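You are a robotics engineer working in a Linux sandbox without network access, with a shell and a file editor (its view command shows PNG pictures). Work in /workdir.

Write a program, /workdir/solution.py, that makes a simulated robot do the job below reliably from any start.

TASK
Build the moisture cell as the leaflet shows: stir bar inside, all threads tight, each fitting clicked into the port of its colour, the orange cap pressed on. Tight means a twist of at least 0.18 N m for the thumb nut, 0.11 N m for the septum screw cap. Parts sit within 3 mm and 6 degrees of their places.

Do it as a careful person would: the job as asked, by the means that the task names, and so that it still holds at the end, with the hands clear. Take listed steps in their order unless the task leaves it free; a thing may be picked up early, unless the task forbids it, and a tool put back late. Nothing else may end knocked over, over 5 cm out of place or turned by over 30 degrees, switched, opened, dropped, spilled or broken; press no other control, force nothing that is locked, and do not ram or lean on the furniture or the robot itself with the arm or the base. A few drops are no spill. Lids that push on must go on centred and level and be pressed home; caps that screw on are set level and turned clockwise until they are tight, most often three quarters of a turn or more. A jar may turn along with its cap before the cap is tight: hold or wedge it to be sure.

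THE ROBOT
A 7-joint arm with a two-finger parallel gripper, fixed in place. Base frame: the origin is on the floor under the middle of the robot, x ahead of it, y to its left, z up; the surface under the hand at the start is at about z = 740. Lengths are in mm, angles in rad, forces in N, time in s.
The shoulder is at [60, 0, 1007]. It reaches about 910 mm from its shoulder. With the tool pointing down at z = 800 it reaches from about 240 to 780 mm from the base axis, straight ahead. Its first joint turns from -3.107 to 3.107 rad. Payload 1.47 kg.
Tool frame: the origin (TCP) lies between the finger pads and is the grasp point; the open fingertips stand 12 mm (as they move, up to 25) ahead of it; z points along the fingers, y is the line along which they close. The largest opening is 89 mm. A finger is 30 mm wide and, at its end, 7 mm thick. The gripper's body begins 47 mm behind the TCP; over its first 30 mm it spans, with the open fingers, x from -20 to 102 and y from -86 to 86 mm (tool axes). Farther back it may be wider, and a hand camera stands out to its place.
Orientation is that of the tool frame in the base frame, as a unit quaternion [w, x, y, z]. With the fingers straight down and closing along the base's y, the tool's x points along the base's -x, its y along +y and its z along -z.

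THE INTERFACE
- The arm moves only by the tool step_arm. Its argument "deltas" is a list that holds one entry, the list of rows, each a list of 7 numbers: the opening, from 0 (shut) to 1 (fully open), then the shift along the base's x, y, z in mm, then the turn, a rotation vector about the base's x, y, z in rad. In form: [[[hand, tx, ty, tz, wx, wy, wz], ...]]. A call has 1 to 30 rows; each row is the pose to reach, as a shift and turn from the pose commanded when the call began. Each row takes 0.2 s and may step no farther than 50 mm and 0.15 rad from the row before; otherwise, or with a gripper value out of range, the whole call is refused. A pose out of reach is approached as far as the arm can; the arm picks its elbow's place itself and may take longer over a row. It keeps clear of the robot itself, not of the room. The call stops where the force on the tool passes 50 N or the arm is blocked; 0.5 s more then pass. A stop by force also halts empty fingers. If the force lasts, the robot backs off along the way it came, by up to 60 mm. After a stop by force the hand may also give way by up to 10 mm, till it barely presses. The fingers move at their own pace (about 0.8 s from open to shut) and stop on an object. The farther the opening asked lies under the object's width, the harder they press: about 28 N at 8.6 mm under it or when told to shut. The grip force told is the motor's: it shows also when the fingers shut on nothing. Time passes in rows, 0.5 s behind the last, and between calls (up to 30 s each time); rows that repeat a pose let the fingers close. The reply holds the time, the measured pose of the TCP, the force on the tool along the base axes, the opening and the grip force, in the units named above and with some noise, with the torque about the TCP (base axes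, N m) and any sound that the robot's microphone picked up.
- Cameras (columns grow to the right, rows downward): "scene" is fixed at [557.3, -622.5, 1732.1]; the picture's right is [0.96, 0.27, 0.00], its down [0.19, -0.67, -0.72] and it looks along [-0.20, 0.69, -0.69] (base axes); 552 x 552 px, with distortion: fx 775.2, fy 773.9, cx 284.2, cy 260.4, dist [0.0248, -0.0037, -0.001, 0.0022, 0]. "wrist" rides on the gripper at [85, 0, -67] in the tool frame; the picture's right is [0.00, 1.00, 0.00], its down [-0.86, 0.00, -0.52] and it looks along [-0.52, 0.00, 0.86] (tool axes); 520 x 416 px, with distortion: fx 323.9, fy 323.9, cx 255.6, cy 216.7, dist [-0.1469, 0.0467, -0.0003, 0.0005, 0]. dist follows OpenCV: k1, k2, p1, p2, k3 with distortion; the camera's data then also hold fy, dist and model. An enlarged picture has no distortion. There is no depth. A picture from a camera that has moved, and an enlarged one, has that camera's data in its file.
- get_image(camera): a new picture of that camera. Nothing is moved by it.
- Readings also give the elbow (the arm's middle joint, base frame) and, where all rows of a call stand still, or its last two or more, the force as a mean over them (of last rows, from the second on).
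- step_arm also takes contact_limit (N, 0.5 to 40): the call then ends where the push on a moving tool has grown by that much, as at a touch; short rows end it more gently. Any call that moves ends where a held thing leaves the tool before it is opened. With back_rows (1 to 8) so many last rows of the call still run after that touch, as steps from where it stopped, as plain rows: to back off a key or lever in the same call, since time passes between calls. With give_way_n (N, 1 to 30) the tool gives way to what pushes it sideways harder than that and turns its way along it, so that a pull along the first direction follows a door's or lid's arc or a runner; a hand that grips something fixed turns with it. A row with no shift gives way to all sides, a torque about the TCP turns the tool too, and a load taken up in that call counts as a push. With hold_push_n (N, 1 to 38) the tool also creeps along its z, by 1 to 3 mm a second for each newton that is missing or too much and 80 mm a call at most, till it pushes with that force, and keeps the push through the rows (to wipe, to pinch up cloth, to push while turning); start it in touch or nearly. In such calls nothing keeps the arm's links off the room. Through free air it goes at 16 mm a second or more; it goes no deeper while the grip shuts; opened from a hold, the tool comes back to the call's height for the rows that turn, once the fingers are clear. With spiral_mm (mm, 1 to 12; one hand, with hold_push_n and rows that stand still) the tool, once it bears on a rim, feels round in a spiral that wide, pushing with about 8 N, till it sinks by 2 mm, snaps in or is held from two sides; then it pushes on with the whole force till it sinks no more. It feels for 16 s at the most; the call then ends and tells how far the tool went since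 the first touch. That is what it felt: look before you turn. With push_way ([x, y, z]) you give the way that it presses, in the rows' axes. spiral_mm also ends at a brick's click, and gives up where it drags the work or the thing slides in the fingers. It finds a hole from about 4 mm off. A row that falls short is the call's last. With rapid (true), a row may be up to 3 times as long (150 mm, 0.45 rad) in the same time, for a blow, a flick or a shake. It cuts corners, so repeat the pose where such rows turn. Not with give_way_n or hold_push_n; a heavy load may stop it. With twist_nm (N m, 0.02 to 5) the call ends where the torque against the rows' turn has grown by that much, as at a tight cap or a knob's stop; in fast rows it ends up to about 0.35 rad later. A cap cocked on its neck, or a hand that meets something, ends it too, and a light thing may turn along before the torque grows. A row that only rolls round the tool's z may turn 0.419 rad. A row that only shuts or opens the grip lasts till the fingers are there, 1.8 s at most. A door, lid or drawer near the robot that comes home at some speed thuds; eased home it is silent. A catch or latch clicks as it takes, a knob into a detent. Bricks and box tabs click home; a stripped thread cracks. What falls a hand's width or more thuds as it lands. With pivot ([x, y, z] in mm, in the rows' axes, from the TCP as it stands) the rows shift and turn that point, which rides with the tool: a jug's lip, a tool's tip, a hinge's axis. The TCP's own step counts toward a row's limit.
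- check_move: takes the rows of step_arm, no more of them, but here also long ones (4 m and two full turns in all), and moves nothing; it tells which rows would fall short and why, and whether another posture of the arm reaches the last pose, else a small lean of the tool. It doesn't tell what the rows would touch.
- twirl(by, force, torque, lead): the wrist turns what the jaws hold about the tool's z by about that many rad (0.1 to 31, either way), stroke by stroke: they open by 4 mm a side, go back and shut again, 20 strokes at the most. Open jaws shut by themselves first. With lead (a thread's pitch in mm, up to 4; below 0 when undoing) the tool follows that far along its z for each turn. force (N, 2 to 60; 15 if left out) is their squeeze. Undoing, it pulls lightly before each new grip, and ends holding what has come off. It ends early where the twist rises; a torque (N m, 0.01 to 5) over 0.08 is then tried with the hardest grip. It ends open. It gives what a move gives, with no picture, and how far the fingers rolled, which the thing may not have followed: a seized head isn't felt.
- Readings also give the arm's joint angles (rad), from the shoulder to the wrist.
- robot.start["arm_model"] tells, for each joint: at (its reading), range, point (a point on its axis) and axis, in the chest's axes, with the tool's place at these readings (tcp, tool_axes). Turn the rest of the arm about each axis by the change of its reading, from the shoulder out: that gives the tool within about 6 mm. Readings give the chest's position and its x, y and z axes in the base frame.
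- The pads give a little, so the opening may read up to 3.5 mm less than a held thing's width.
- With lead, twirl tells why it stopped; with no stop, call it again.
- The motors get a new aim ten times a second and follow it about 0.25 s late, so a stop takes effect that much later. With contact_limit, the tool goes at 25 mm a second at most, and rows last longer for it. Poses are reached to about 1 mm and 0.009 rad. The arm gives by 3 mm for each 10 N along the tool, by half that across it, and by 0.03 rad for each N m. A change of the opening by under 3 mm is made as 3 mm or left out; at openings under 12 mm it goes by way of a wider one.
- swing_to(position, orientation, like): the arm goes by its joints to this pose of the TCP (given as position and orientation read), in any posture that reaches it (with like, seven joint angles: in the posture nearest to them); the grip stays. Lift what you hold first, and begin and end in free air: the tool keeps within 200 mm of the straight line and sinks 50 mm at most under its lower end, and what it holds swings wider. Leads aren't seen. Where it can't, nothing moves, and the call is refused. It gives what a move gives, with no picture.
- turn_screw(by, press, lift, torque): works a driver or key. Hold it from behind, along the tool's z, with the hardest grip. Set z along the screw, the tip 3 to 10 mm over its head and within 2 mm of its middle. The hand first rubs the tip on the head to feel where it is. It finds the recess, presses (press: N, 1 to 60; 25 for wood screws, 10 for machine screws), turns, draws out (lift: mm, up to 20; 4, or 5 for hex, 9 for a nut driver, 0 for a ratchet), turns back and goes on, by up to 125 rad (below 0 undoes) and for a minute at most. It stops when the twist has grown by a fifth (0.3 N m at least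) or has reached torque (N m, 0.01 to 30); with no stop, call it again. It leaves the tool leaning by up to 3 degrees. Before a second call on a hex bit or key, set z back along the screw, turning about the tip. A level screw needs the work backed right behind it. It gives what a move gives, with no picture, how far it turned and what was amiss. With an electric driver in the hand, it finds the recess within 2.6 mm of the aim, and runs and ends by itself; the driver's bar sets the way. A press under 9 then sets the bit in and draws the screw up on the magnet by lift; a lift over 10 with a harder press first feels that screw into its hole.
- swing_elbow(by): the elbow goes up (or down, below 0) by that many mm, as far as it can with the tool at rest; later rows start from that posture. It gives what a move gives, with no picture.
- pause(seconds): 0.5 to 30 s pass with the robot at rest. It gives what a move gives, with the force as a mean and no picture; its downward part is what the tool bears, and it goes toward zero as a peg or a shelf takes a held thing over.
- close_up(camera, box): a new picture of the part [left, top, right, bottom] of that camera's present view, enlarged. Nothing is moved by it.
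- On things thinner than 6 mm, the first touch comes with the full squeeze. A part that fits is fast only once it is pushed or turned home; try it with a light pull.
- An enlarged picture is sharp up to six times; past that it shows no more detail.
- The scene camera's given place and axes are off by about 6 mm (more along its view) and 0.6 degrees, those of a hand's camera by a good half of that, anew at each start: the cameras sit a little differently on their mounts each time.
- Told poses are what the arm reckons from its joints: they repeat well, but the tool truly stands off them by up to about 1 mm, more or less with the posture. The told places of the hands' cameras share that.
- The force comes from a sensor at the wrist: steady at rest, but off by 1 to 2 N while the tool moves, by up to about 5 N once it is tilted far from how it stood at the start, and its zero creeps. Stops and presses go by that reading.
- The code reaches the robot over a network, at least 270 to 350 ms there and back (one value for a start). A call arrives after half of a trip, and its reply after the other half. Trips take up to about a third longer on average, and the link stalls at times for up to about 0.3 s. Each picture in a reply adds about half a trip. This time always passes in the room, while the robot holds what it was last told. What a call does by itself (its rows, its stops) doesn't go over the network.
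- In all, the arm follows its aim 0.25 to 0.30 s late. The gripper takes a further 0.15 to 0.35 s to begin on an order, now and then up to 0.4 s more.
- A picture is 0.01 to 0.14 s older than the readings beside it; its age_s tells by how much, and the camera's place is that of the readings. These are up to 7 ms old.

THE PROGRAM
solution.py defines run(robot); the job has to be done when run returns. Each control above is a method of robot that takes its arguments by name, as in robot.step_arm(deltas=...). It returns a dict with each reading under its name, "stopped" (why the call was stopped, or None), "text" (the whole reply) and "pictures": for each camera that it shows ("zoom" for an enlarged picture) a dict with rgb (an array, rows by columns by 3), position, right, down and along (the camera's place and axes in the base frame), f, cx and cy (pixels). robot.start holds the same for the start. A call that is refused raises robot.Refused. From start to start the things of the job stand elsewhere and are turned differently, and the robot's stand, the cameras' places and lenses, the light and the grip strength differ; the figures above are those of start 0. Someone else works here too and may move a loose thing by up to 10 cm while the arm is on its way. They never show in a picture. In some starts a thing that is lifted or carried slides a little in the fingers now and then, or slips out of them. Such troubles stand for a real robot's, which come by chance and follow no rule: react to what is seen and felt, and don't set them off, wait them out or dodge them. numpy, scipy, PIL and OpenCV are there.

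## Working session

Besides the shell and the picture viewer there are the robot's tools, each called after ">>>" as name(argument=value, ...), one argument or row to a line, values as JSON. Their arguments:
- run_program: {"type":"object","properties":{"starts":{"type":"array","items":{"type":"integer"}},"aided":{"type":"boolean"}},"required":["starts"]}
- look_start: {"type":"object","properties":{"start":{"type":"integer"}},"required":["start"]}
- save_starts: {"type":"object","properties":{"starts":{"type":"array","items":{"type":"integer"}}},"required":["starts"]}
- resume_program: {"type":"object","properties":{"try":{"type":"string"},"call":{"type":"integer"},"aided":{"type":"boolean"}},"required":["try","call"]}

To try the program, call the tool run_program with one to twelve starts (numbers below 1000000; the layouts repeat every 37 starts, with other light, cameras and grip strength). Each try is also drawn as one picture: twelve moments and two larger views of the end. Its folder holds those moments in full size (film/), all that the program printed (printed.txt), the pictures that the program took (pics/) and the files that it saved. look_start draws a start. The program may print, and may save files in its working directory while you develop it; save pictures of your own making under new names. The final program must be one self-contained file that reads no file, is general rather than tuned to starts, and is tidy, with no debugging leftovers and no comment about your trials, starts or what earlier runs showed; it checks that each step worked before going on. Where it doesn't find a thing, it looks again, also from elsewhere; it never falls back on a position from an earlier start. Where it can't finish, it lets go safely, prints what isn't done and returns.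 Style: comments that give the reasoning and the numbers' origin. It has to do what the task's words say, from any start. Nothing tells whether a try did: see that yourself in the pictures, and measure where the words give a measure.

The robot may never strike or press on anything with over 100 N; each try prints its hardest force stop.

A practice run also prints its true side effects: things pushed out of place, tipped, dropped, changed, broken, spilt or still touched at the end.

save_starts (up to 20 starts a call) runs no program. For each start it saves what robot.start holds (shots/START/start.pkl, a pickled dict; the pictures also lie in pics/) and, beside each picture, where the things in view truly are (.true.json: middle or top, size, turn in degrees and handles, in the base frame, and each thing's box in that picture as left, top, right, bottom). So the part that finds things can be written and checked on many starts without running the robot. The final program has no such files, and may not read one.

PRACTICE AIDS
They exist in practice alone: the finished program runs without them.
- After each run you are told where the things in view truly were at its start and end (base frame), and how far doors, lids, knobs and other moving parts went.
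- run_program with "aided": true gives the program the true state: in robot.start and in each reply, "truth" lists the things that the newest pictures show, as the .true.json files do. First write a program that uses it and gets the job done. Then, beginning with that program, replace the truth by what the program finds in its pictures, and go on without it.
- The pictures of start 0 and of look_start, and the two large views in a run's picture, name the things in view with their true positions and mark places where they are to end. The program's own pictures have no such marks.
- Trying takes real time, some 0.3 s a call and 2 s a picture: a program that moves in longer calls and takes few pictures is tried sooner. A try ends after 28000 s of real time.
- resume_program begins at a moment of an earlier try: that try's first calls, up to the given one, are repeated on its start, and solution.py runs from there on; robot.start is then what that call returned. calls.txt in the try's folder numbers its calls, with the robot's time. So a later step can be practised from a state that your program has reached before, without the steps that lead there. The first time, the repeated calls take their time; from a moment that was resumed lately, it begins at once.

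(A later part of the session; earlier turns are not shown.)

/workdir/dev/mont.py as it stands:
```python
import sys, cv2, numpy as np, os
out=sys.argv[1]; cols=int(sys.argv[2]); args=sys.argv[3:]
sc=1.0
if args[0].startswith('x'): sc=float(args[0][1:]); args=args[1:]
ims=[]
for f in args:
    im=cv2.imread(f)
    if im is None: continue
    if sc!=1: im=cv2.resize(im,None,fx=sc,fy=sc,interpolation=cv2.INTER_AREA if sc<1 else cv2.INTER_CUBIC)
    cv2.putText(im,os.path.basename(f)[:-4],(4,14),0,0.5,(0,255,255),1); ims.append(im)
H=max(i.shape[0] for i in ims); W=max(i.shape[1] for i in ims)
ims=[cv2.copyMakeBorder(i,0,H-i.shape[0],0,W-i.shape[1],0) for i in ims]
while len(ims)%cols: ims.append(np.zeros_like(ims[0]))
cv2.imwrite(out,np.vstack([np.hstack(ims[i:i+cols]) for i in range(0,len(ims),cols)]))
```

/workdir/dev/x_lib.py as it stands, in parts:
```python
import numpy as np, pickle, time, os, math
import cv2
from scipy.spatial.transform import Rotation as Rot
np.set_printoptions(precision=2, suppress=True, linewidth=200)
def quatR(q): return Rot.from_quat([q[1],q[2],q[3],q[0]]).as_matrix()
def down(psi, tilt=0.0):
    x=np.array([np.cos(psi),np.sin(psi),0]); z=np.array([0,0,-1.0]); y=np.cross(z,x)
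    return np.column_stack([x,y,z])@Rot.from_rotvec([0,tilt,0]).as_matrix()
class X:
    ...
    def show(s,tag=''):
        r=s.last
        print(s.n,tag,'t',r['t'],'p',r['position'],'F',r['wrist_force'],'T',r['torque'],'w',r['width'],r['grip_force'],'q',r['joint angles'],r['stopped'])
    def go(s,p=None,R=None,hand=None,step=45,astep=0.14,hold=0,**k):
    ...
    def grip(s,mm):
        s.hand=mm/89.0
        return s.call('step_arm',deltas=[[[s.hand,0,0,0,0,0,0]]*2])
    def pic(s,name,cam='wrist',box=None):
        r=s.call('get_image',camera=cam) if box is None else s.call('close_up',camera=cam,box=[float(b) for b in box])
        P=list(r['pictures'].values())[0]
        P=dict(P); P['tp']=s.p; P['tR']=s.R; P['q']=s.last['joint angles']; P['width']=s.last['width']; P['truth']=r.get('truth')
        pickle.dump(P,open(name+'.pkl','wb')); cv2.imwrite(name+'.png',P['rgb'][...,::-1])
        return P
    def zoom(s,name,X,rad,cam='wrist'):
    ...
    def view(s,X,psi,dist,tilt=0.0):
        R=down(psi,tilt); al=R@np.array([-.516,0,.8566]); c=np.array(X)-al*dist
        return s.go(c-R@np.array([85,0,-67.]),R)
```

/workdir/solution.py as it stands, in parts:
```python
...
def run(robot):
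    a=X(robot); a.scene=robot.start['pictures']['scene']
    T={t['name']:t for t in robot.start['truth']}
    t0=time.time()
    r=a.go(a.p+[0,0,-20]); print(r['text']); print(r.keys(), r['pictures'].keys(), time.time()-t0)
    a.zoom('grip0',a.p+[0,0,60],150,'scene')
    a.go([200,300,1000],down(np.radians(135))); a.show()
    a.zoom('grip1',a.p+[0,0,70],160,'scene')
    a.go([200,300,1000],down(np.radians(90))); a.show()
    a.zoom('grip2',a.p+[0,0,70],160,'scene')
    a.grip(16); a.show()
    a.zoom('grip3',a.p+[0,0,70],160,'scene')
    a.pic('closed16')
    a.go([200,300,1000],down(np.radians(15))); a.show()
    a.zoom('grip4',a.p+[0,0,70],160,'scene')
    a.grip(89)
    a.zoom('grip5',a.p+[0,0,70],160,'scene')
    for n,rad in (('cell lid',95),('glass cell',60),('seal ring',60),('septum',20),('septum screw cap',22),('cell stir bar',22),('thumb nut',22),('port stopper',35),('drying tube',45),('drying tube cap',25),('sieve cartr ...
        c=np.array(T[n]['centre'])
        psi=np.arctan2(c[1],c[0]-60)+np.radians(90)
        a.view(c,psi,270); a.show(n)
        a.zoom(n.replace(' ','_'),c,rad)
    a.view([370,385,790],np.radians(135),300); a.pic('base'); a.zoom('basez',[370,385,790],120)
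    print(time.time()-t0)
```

View /workdir/v/a.png

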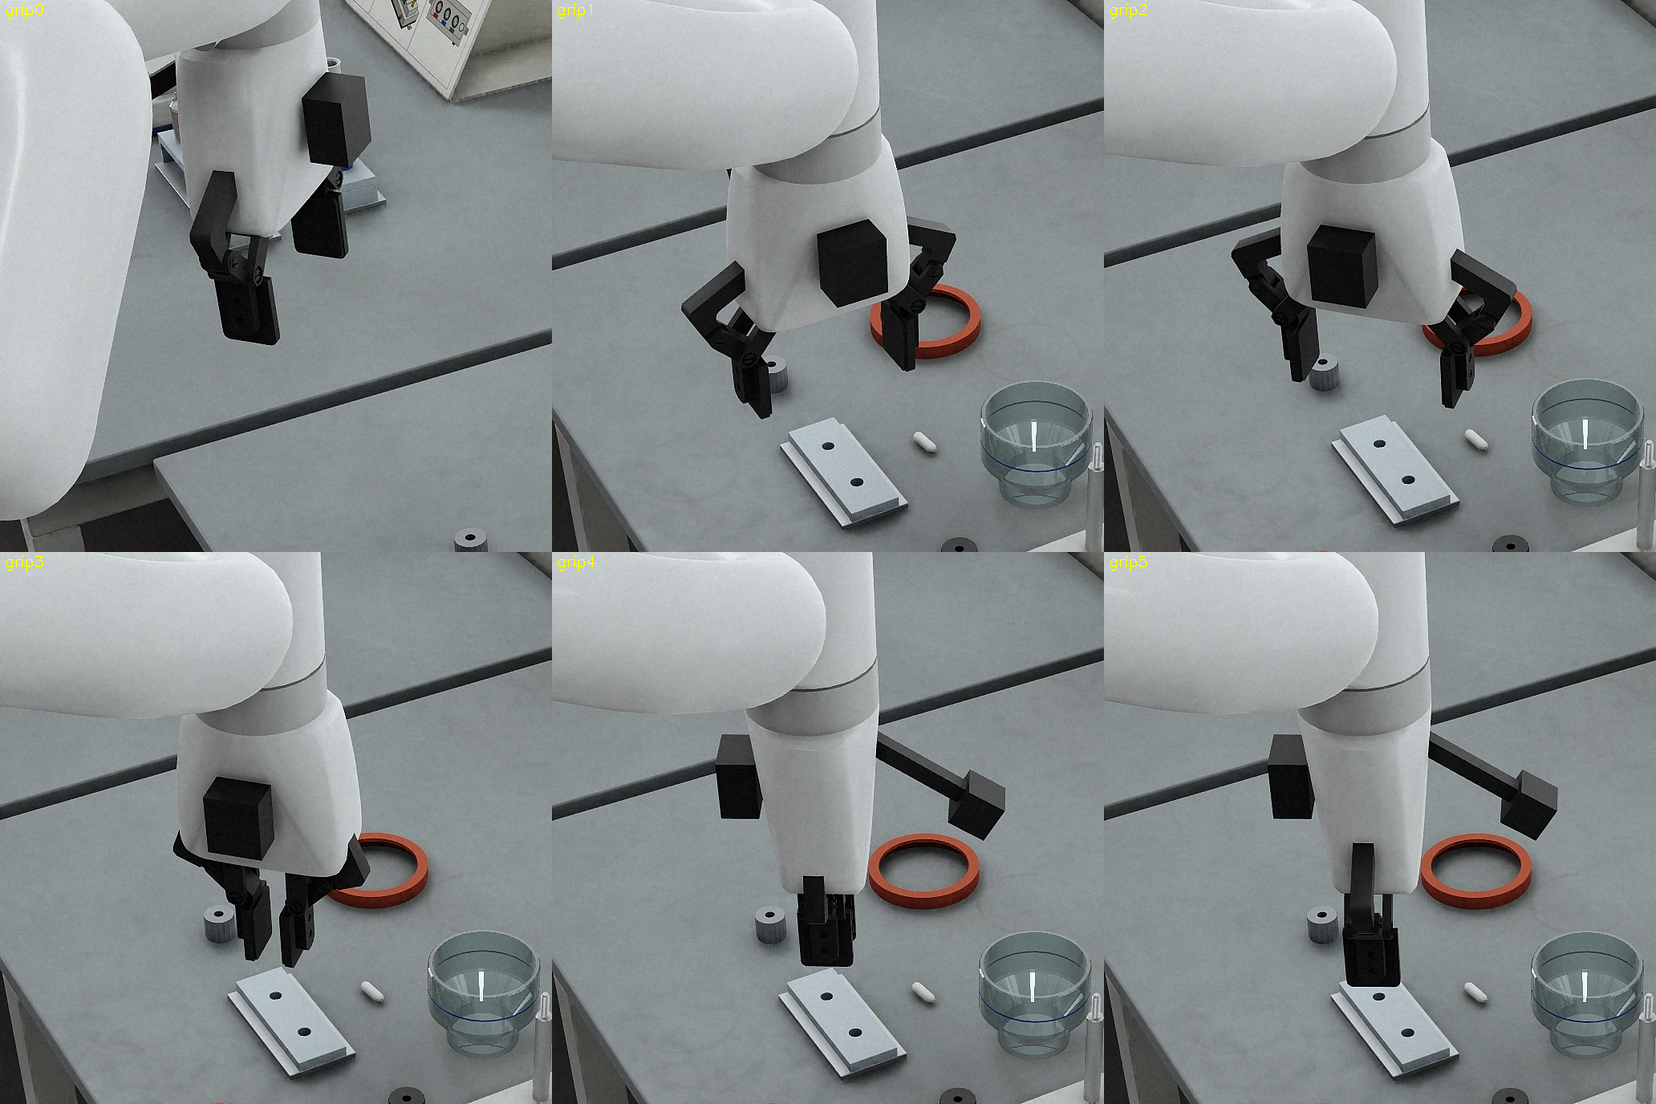

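View /workdir/v/b.png

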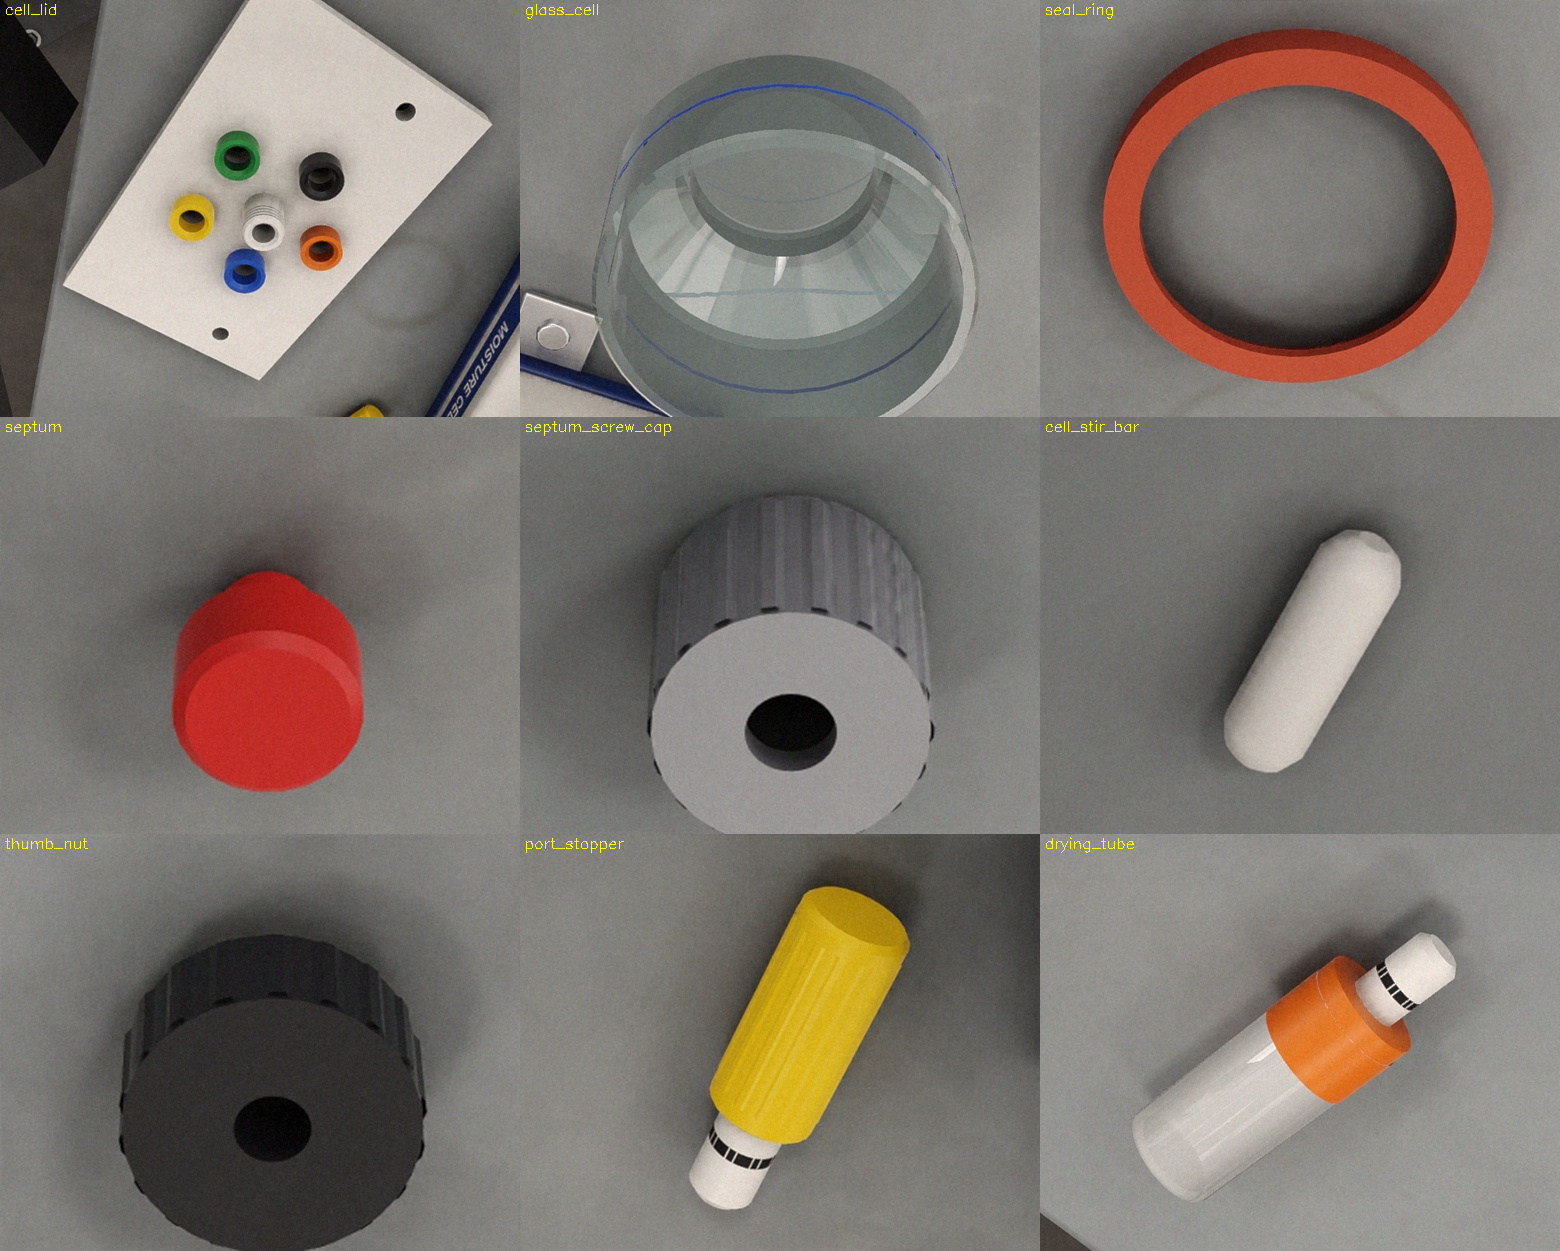

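View /workdir/v/c.png

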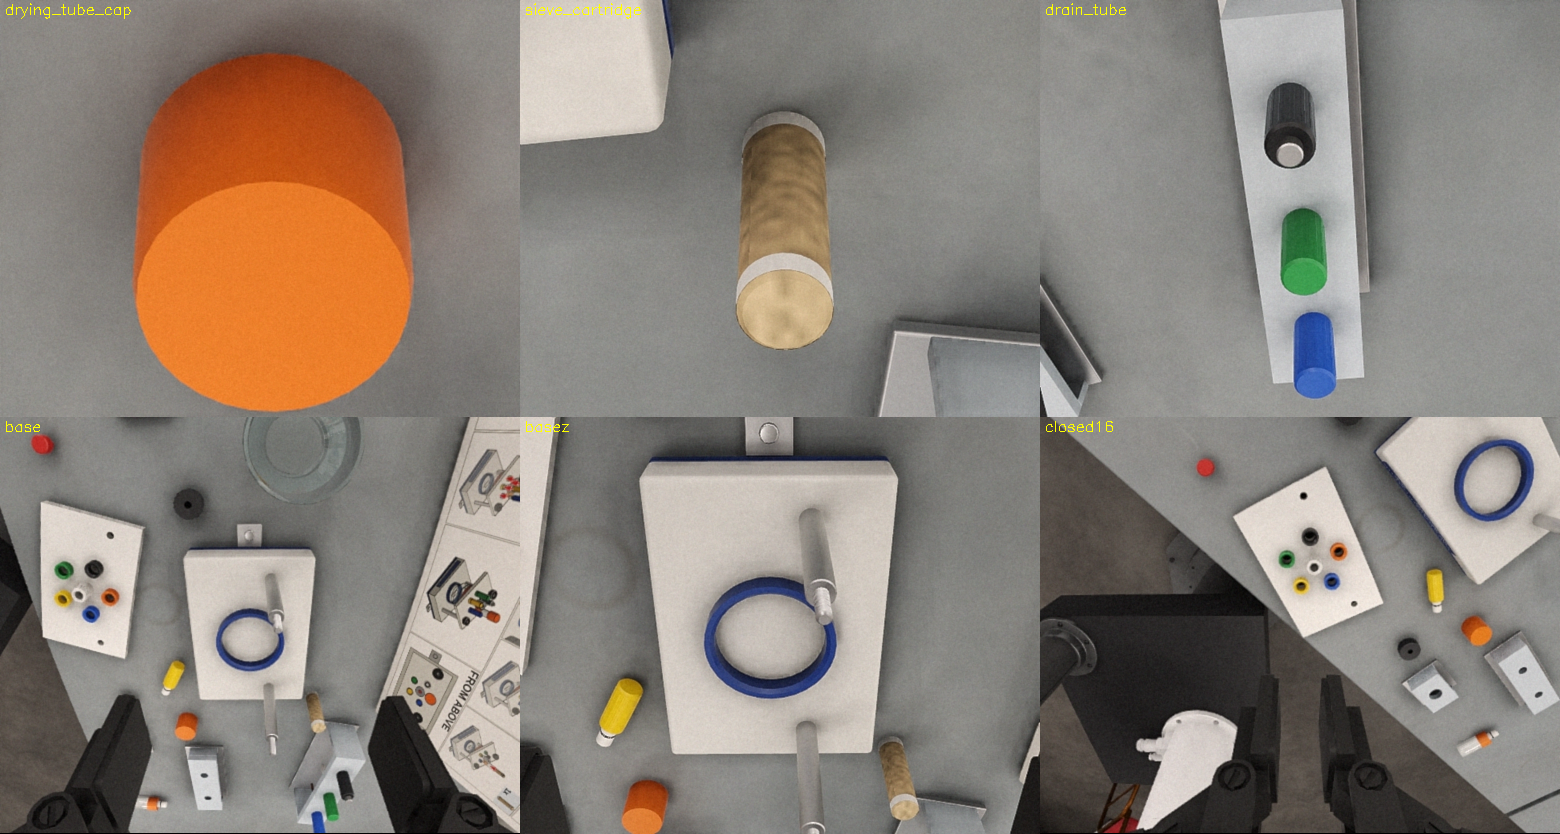

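```bash
cd /workdir; python3 - <<'EOF'
import re
s=open('dev/x_lib.py').read()
s=s.replace("import cv2\n","import cv2\nLOG=open('log.txt','w',buffering=1)\ndef log(*a): print(*a,file=LOG)\n").replace("        print(s.n,tag","        log(s.n,tag")
open('dev/x_lib.py','w').write(s)
EOF
cat > dev/e2.py <<'EOF'
def run(robot):
    a=X(robot); a.scene=robot.start['pictures']['scene']
    T={t['name']:t for t in robot.start['truth']}
    a.grip(89)
    B=np.array([375,398,790.]); az=np.arctan2(B[1],B[0]-60)
    a.go([250,300,1080],down(az+2.4))
    for i,(dp,dist) in enumerate(((2.4,330),(1.57,260),(1.57,400),(0.7,330),(-0.7,330),(-1.57,260),(-1.57,400),(-2.4,330))):
        if dp==-0.7: a.go([330,340,1080],down(az))
        if abs(dp)<1: dist=400
        a.view(B+[0,0,20],az+dp,dist); a.show()
        a.zoom('b%d'%i,B+[0,0,20],125)
        a.zoom('br%d'%i,B,50)
    L=np.array([218,284,760.])
    for i,(dp,dist,tilt) in enumerate(((-1.57,250,0),(-1.57,250,0.54),(0,250,0.0),(1.57,250,0),(1.57,330,-0.6))):
        a.view(L,az+dp,dist,tilt); a.show()
        a.zoom('l%d'%i,L,110)
        a.zoom('lp%d'%i,L,45)
    for n,rad in (('septum',22),('thumb nut',25),('glass cell',70),('septum screw cap',25),('drying tube cap',30),('sieve cartridge',50),('drain tube',95)):
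        c=np.array(T[n]['centre'])
        psi=np.arctan2(c[1],c[0]-60)+np.radians(110)
        a.view(c,psi,420,-0.65); a.show(n)
        a.zoom(n.replace(' ','_'),c,rad)
EOF
cat dev/x_lib.py dev/e2.py > solution.py; python3 - <<'EOF'
exec(open('/workdir/dev/x_lib.py').read().replace("open('log.txt','w',buffering=1)","None"))
for t in (0,0.54,-0.6): print(down(0,t)@np.array([-.516,0,.8566]))
EOF
```

```text
[-0.52  0.   -0.86]
[-0.  0. -1.]
[-0.91  0.   -0.42]
```

>>> run_program(
  starts=[0],
  aided=true,
)

```text
start 0: the program ran to its end; ended at 69 s after 56 calls; force stops 0; side effects: none; picture: runs/004_start0/film.png
truly, at the start (base frame, mm): glass cell middle [275.0, 526.0, 776.0], turned 127.0 degrees; cell stir bar middle [179.0, 551.0, 744.0], turned -128.0 degrees; seal ring middle [132.0, 706.0, 746.0], turned -159.0 degrees; cell lid middle [218.0, 284.0, 754.0], turned -63.0 degrees; septum middle [116.0, 377.0, 748.0], turned -105.0 degrees; sieve cartridge middle [505.0, 352.0, 769.0], turned -48.0 degrees; thumb nut middle [340.0, 176.0, 748.0], turned 20.0 degrees; thumb nut middle [244.0, 425.0, 748.0], turned -157.0 degrees; septum screw cap middle [36.0, 594.0, 750.0], turned 139.0 degrees; platinum electrode middle [589.0, 323.0, 798.0], turned -58.0 degrees; dosing tip middle [642.0, 238.0, 795.0], turned -58.0 degrees; drain tube middle [615.0, 280.0, 795.0], turned -58.0 degrees; port stopper middle [358.0, 251.0, 748.0], turned -73.0 degrees; drying tube middle [493.0, -2.0, 750.0], turned 42.0 degrees; drying tube cap middle [419.0, 204.0, 753.0], turned 132.0 degrees; septum stand middle [129.0, 497.0, 747.0], turned -45.0 degrees
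truly, at the end (base frame, mm): glass cell middle [275.0, 526.0, 776.0], turned 127.0 degrees; cell stir bar middle [179.0, 551.0, 744.0], turned -128.0 degrees; cell lid middle [218.0, 284.0, 754.0], turned -63.0 degrees; septum middle [116.0, 377.0, 748.0], turned -105.0 degrees; sieve cartridge middle [505.0, 352.0, 769.0], turned -48.0 degrees; thumb nut middle [340.0, 176.0, 748.0], turned 20.0 degrees; thumb nut middle [244.0, 425.0, 748.0], turned -157.0 degrees; septum screw cap middle [36.0, 594.0, 750.0], turned 139.0 degrees; platinum electrode middle [589.0, 323.0, 798.0], turned -58.0 degrees; dosing tip middle [642.0, 238.0, 795.0], turned -58.0 degrees; drain tube middle [615.0, 280.0, 795.0], turned -58.0 degrees; port stopper middle [358.0, 251.0, 748.0], turned -73.0 degrees; drying tube middle [493.0, -2.0, 750.0], turned 42.0 degrees; drying tube cap middle [419.0, 204.0, 753.0], turned 132.0 degrees; moisture cell leaflet middle [523.0, 618.0, 873.0], turned -49.0 degrees; electrode holder stand middle [615.0, 280.0, 772.0], turned -58.0 degrees
```

```bash
cd /workdir; d=$(ls -d runs/* | tail -1); cut -c1-150 $d/log.txt; python3 dev/mont.py v/a.png 4 x0.7 $d/b?.png $d/br[0-3].png; python3 dev/mont.py v/b.png 3 $d/{septum,thumb_nut,glass_cell,septum_screw_cap,sieve_cartridge,drain_tube,l4,lp4,lp1}.png
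```

```text
3  t 5.0 p [291.0, 384.4, 1025.9] F [-0.2, 0.0, -0.3] T [0.01, -0.04, -0.01] w 88.7 0.0 q [1.456, -0.112, -0.403, 1.984, -0.051, 1.258, -2.231] None
6  t 8.2 p [336.3, 429.1, 965.7] F [0.1, -0.3, 0.1] T [0.05, 0.0, 0.0] w 88.7 0.1 q [1.386, 0.147, -0.408, 1.881, 0.059, 1.126, -1.511] None
9  t 10.9 p [279.2, 473.4, 1085.7] F [-0.1, -0.3, -0.4] T [0.05, -0.03, 0.0] w 88.7 0.0 q [1.421, 0.164, -0.321, 1.51, 0.056, 1.477, -1.375] None
12  t 14.2 p [372.1, 518.7, 1086.2] F [-0.5, 0.0, 0.2] T [0.01, -0.09, -0.01] w 88.7 0.0 q [1.314, 0.567, -0.501, 0.974, 0.264, 1.658, -0.7] None
16  t 19.3 p [493.1, 422.8, 1085.9] F [-0.5, 0.1, 0.0] T [-0.01, -0.08, 0.0] w 88.7 0.1 q [1.147, 0.613, -0.689, 0.953, 0.377, 1.689, 0.394] None
19  t 22.8 p [413.2, 367.2, 965.4] F [-0.1, -0.1, -0.1] T [0.01, -0.02, 0.0] w 88.7 0.0 q [1.679, 0.223, -0.946, 1.876, 0.195, 1.145, 1.332] None
22  t 25.6 p [470.6, 323.0, 1085.4] F [-0.5, 0.2, -0.6] T [-0.04, -0.06, 0.0] w 88.7 0.1 q [1.531, 0.264, -1.021, 1.51, 0.229, 1.491, 1.175] None
25  t 28.8 p [381.0, 312.6, 1025.3] F [-0.1, -0.2, -0.1] T [0.03, -0.02, 0.0] w 88.7 0.1 q [1.808, -0.19, -0.958, 1.986, -0.169, 1.269, 2.407] None
28  t 31.9 p [252.7, 256.6, 908.2] F [-0.1, 0.0, 0.0] T [0.0, 0.0, 0.0] w 88.7 0.0 q [1.791, -0.628, -0.812, 2.609, -0.511, 1.063, 2.021] None
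31  t 34.6 p [188.4, 308.1, 908.3] F [-0.2, 0.0, -0.2] T [0.0, -0.01, 0.01] w 88.7 0.0 q [1.922, -0.183, -0.44, 2.416, -0.543, 1.269, 2.44] None
34  t 39.0 p [245.2, 318.3, 906.5] F [-0.4, -0.1, 0.1] T [0.02, -0.07, 0.0] w 88.7 0.0 q [2.182, -0.553, -1.068, 2.464, -0.559, 1.042, 0.586] None
37  t 43.4 p [183.7, 310.8, 907.8] F [-0.2, 0.0, 0.0] T [0.01, -0.03, 0.0] w 88.7 0.0 q [2.41, -0.888, -1.082, 2.539, -0.803, 1.246, -0.616] None
40  t 46.8 p [67.4, 404.2, 890.4] F [0.2, -0.1, 0.1] T [0.03, 0.04, 0.0] w 88.7 0.1 q [2.272, 0.265, -0.546, 2.011, -0.267, 1.367, -0.641] None
43 septum t 51.9 p [-160.5, 320.2, 901.4] F [-0.2, -0.3, -0.1] T [0.03, 0.02, 0.0] w 88.7 0.1 q [1.187, 0.614, 1.47, 2.086, -0.915, 1.717, -0.312] Non
45 thumb nut t 54.2 p [-37.1, 441.6, 900.4] F [-0.3, -0.2, -0.3] T [0.01, -0.01, 0.01] w 88.7 0.1 q [1.004, 0.674, 1.292, 1.899, -1.014, 1.724, -0.464
47 glass cell t 56.2 p [-6.9, 536.8, 929.7] F [-0.1, -0.4, -0.4] T [0.04, -0.01, 0.02] w 88.7 0.0 q [1.14, 0.787, 1.164, 1.557, -1.154, 1.805, -0.691]
49 septum screw cap t 59.6 p [-224.8, 487.0, 903.5] F [0.0, -0.2, 0.0] T [0.02, 0.04, -0.01] w 88.7 0.0 q [1.595, 0.888, 1.145, 1.484, -1.241, 1.808, 
51 drying tube cap t 63.1 p [204.3, 387.2, 906.9] F [-0.3, -0.2, 0.3] T [0.05, 0.01, 0.03] w 88.7 0.1 q [0.314, 0.546, 1.36, 2.023, -0.899, 1.663, -0.
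53 sieve cartridge t 66.0 p [264.2, 500.1, 922.1] F [0.1, -0.1, -0.1] T [0.03, 0.03, 0.01] w 88.7 0.2 q [0.649, 0.77, 1.117, 1.569, -1.133, 1.775, -0.
55 drain tube t 68.3 p [409.6, 472.5, 948.4] F [-0.2, 0.0, -0.2] T [0.02, -0.01, 0.01] w 88.7 0.0 q [0.55, 0.817, 1.012, 1.321, -1.161, 1.805, -0.85] 
```

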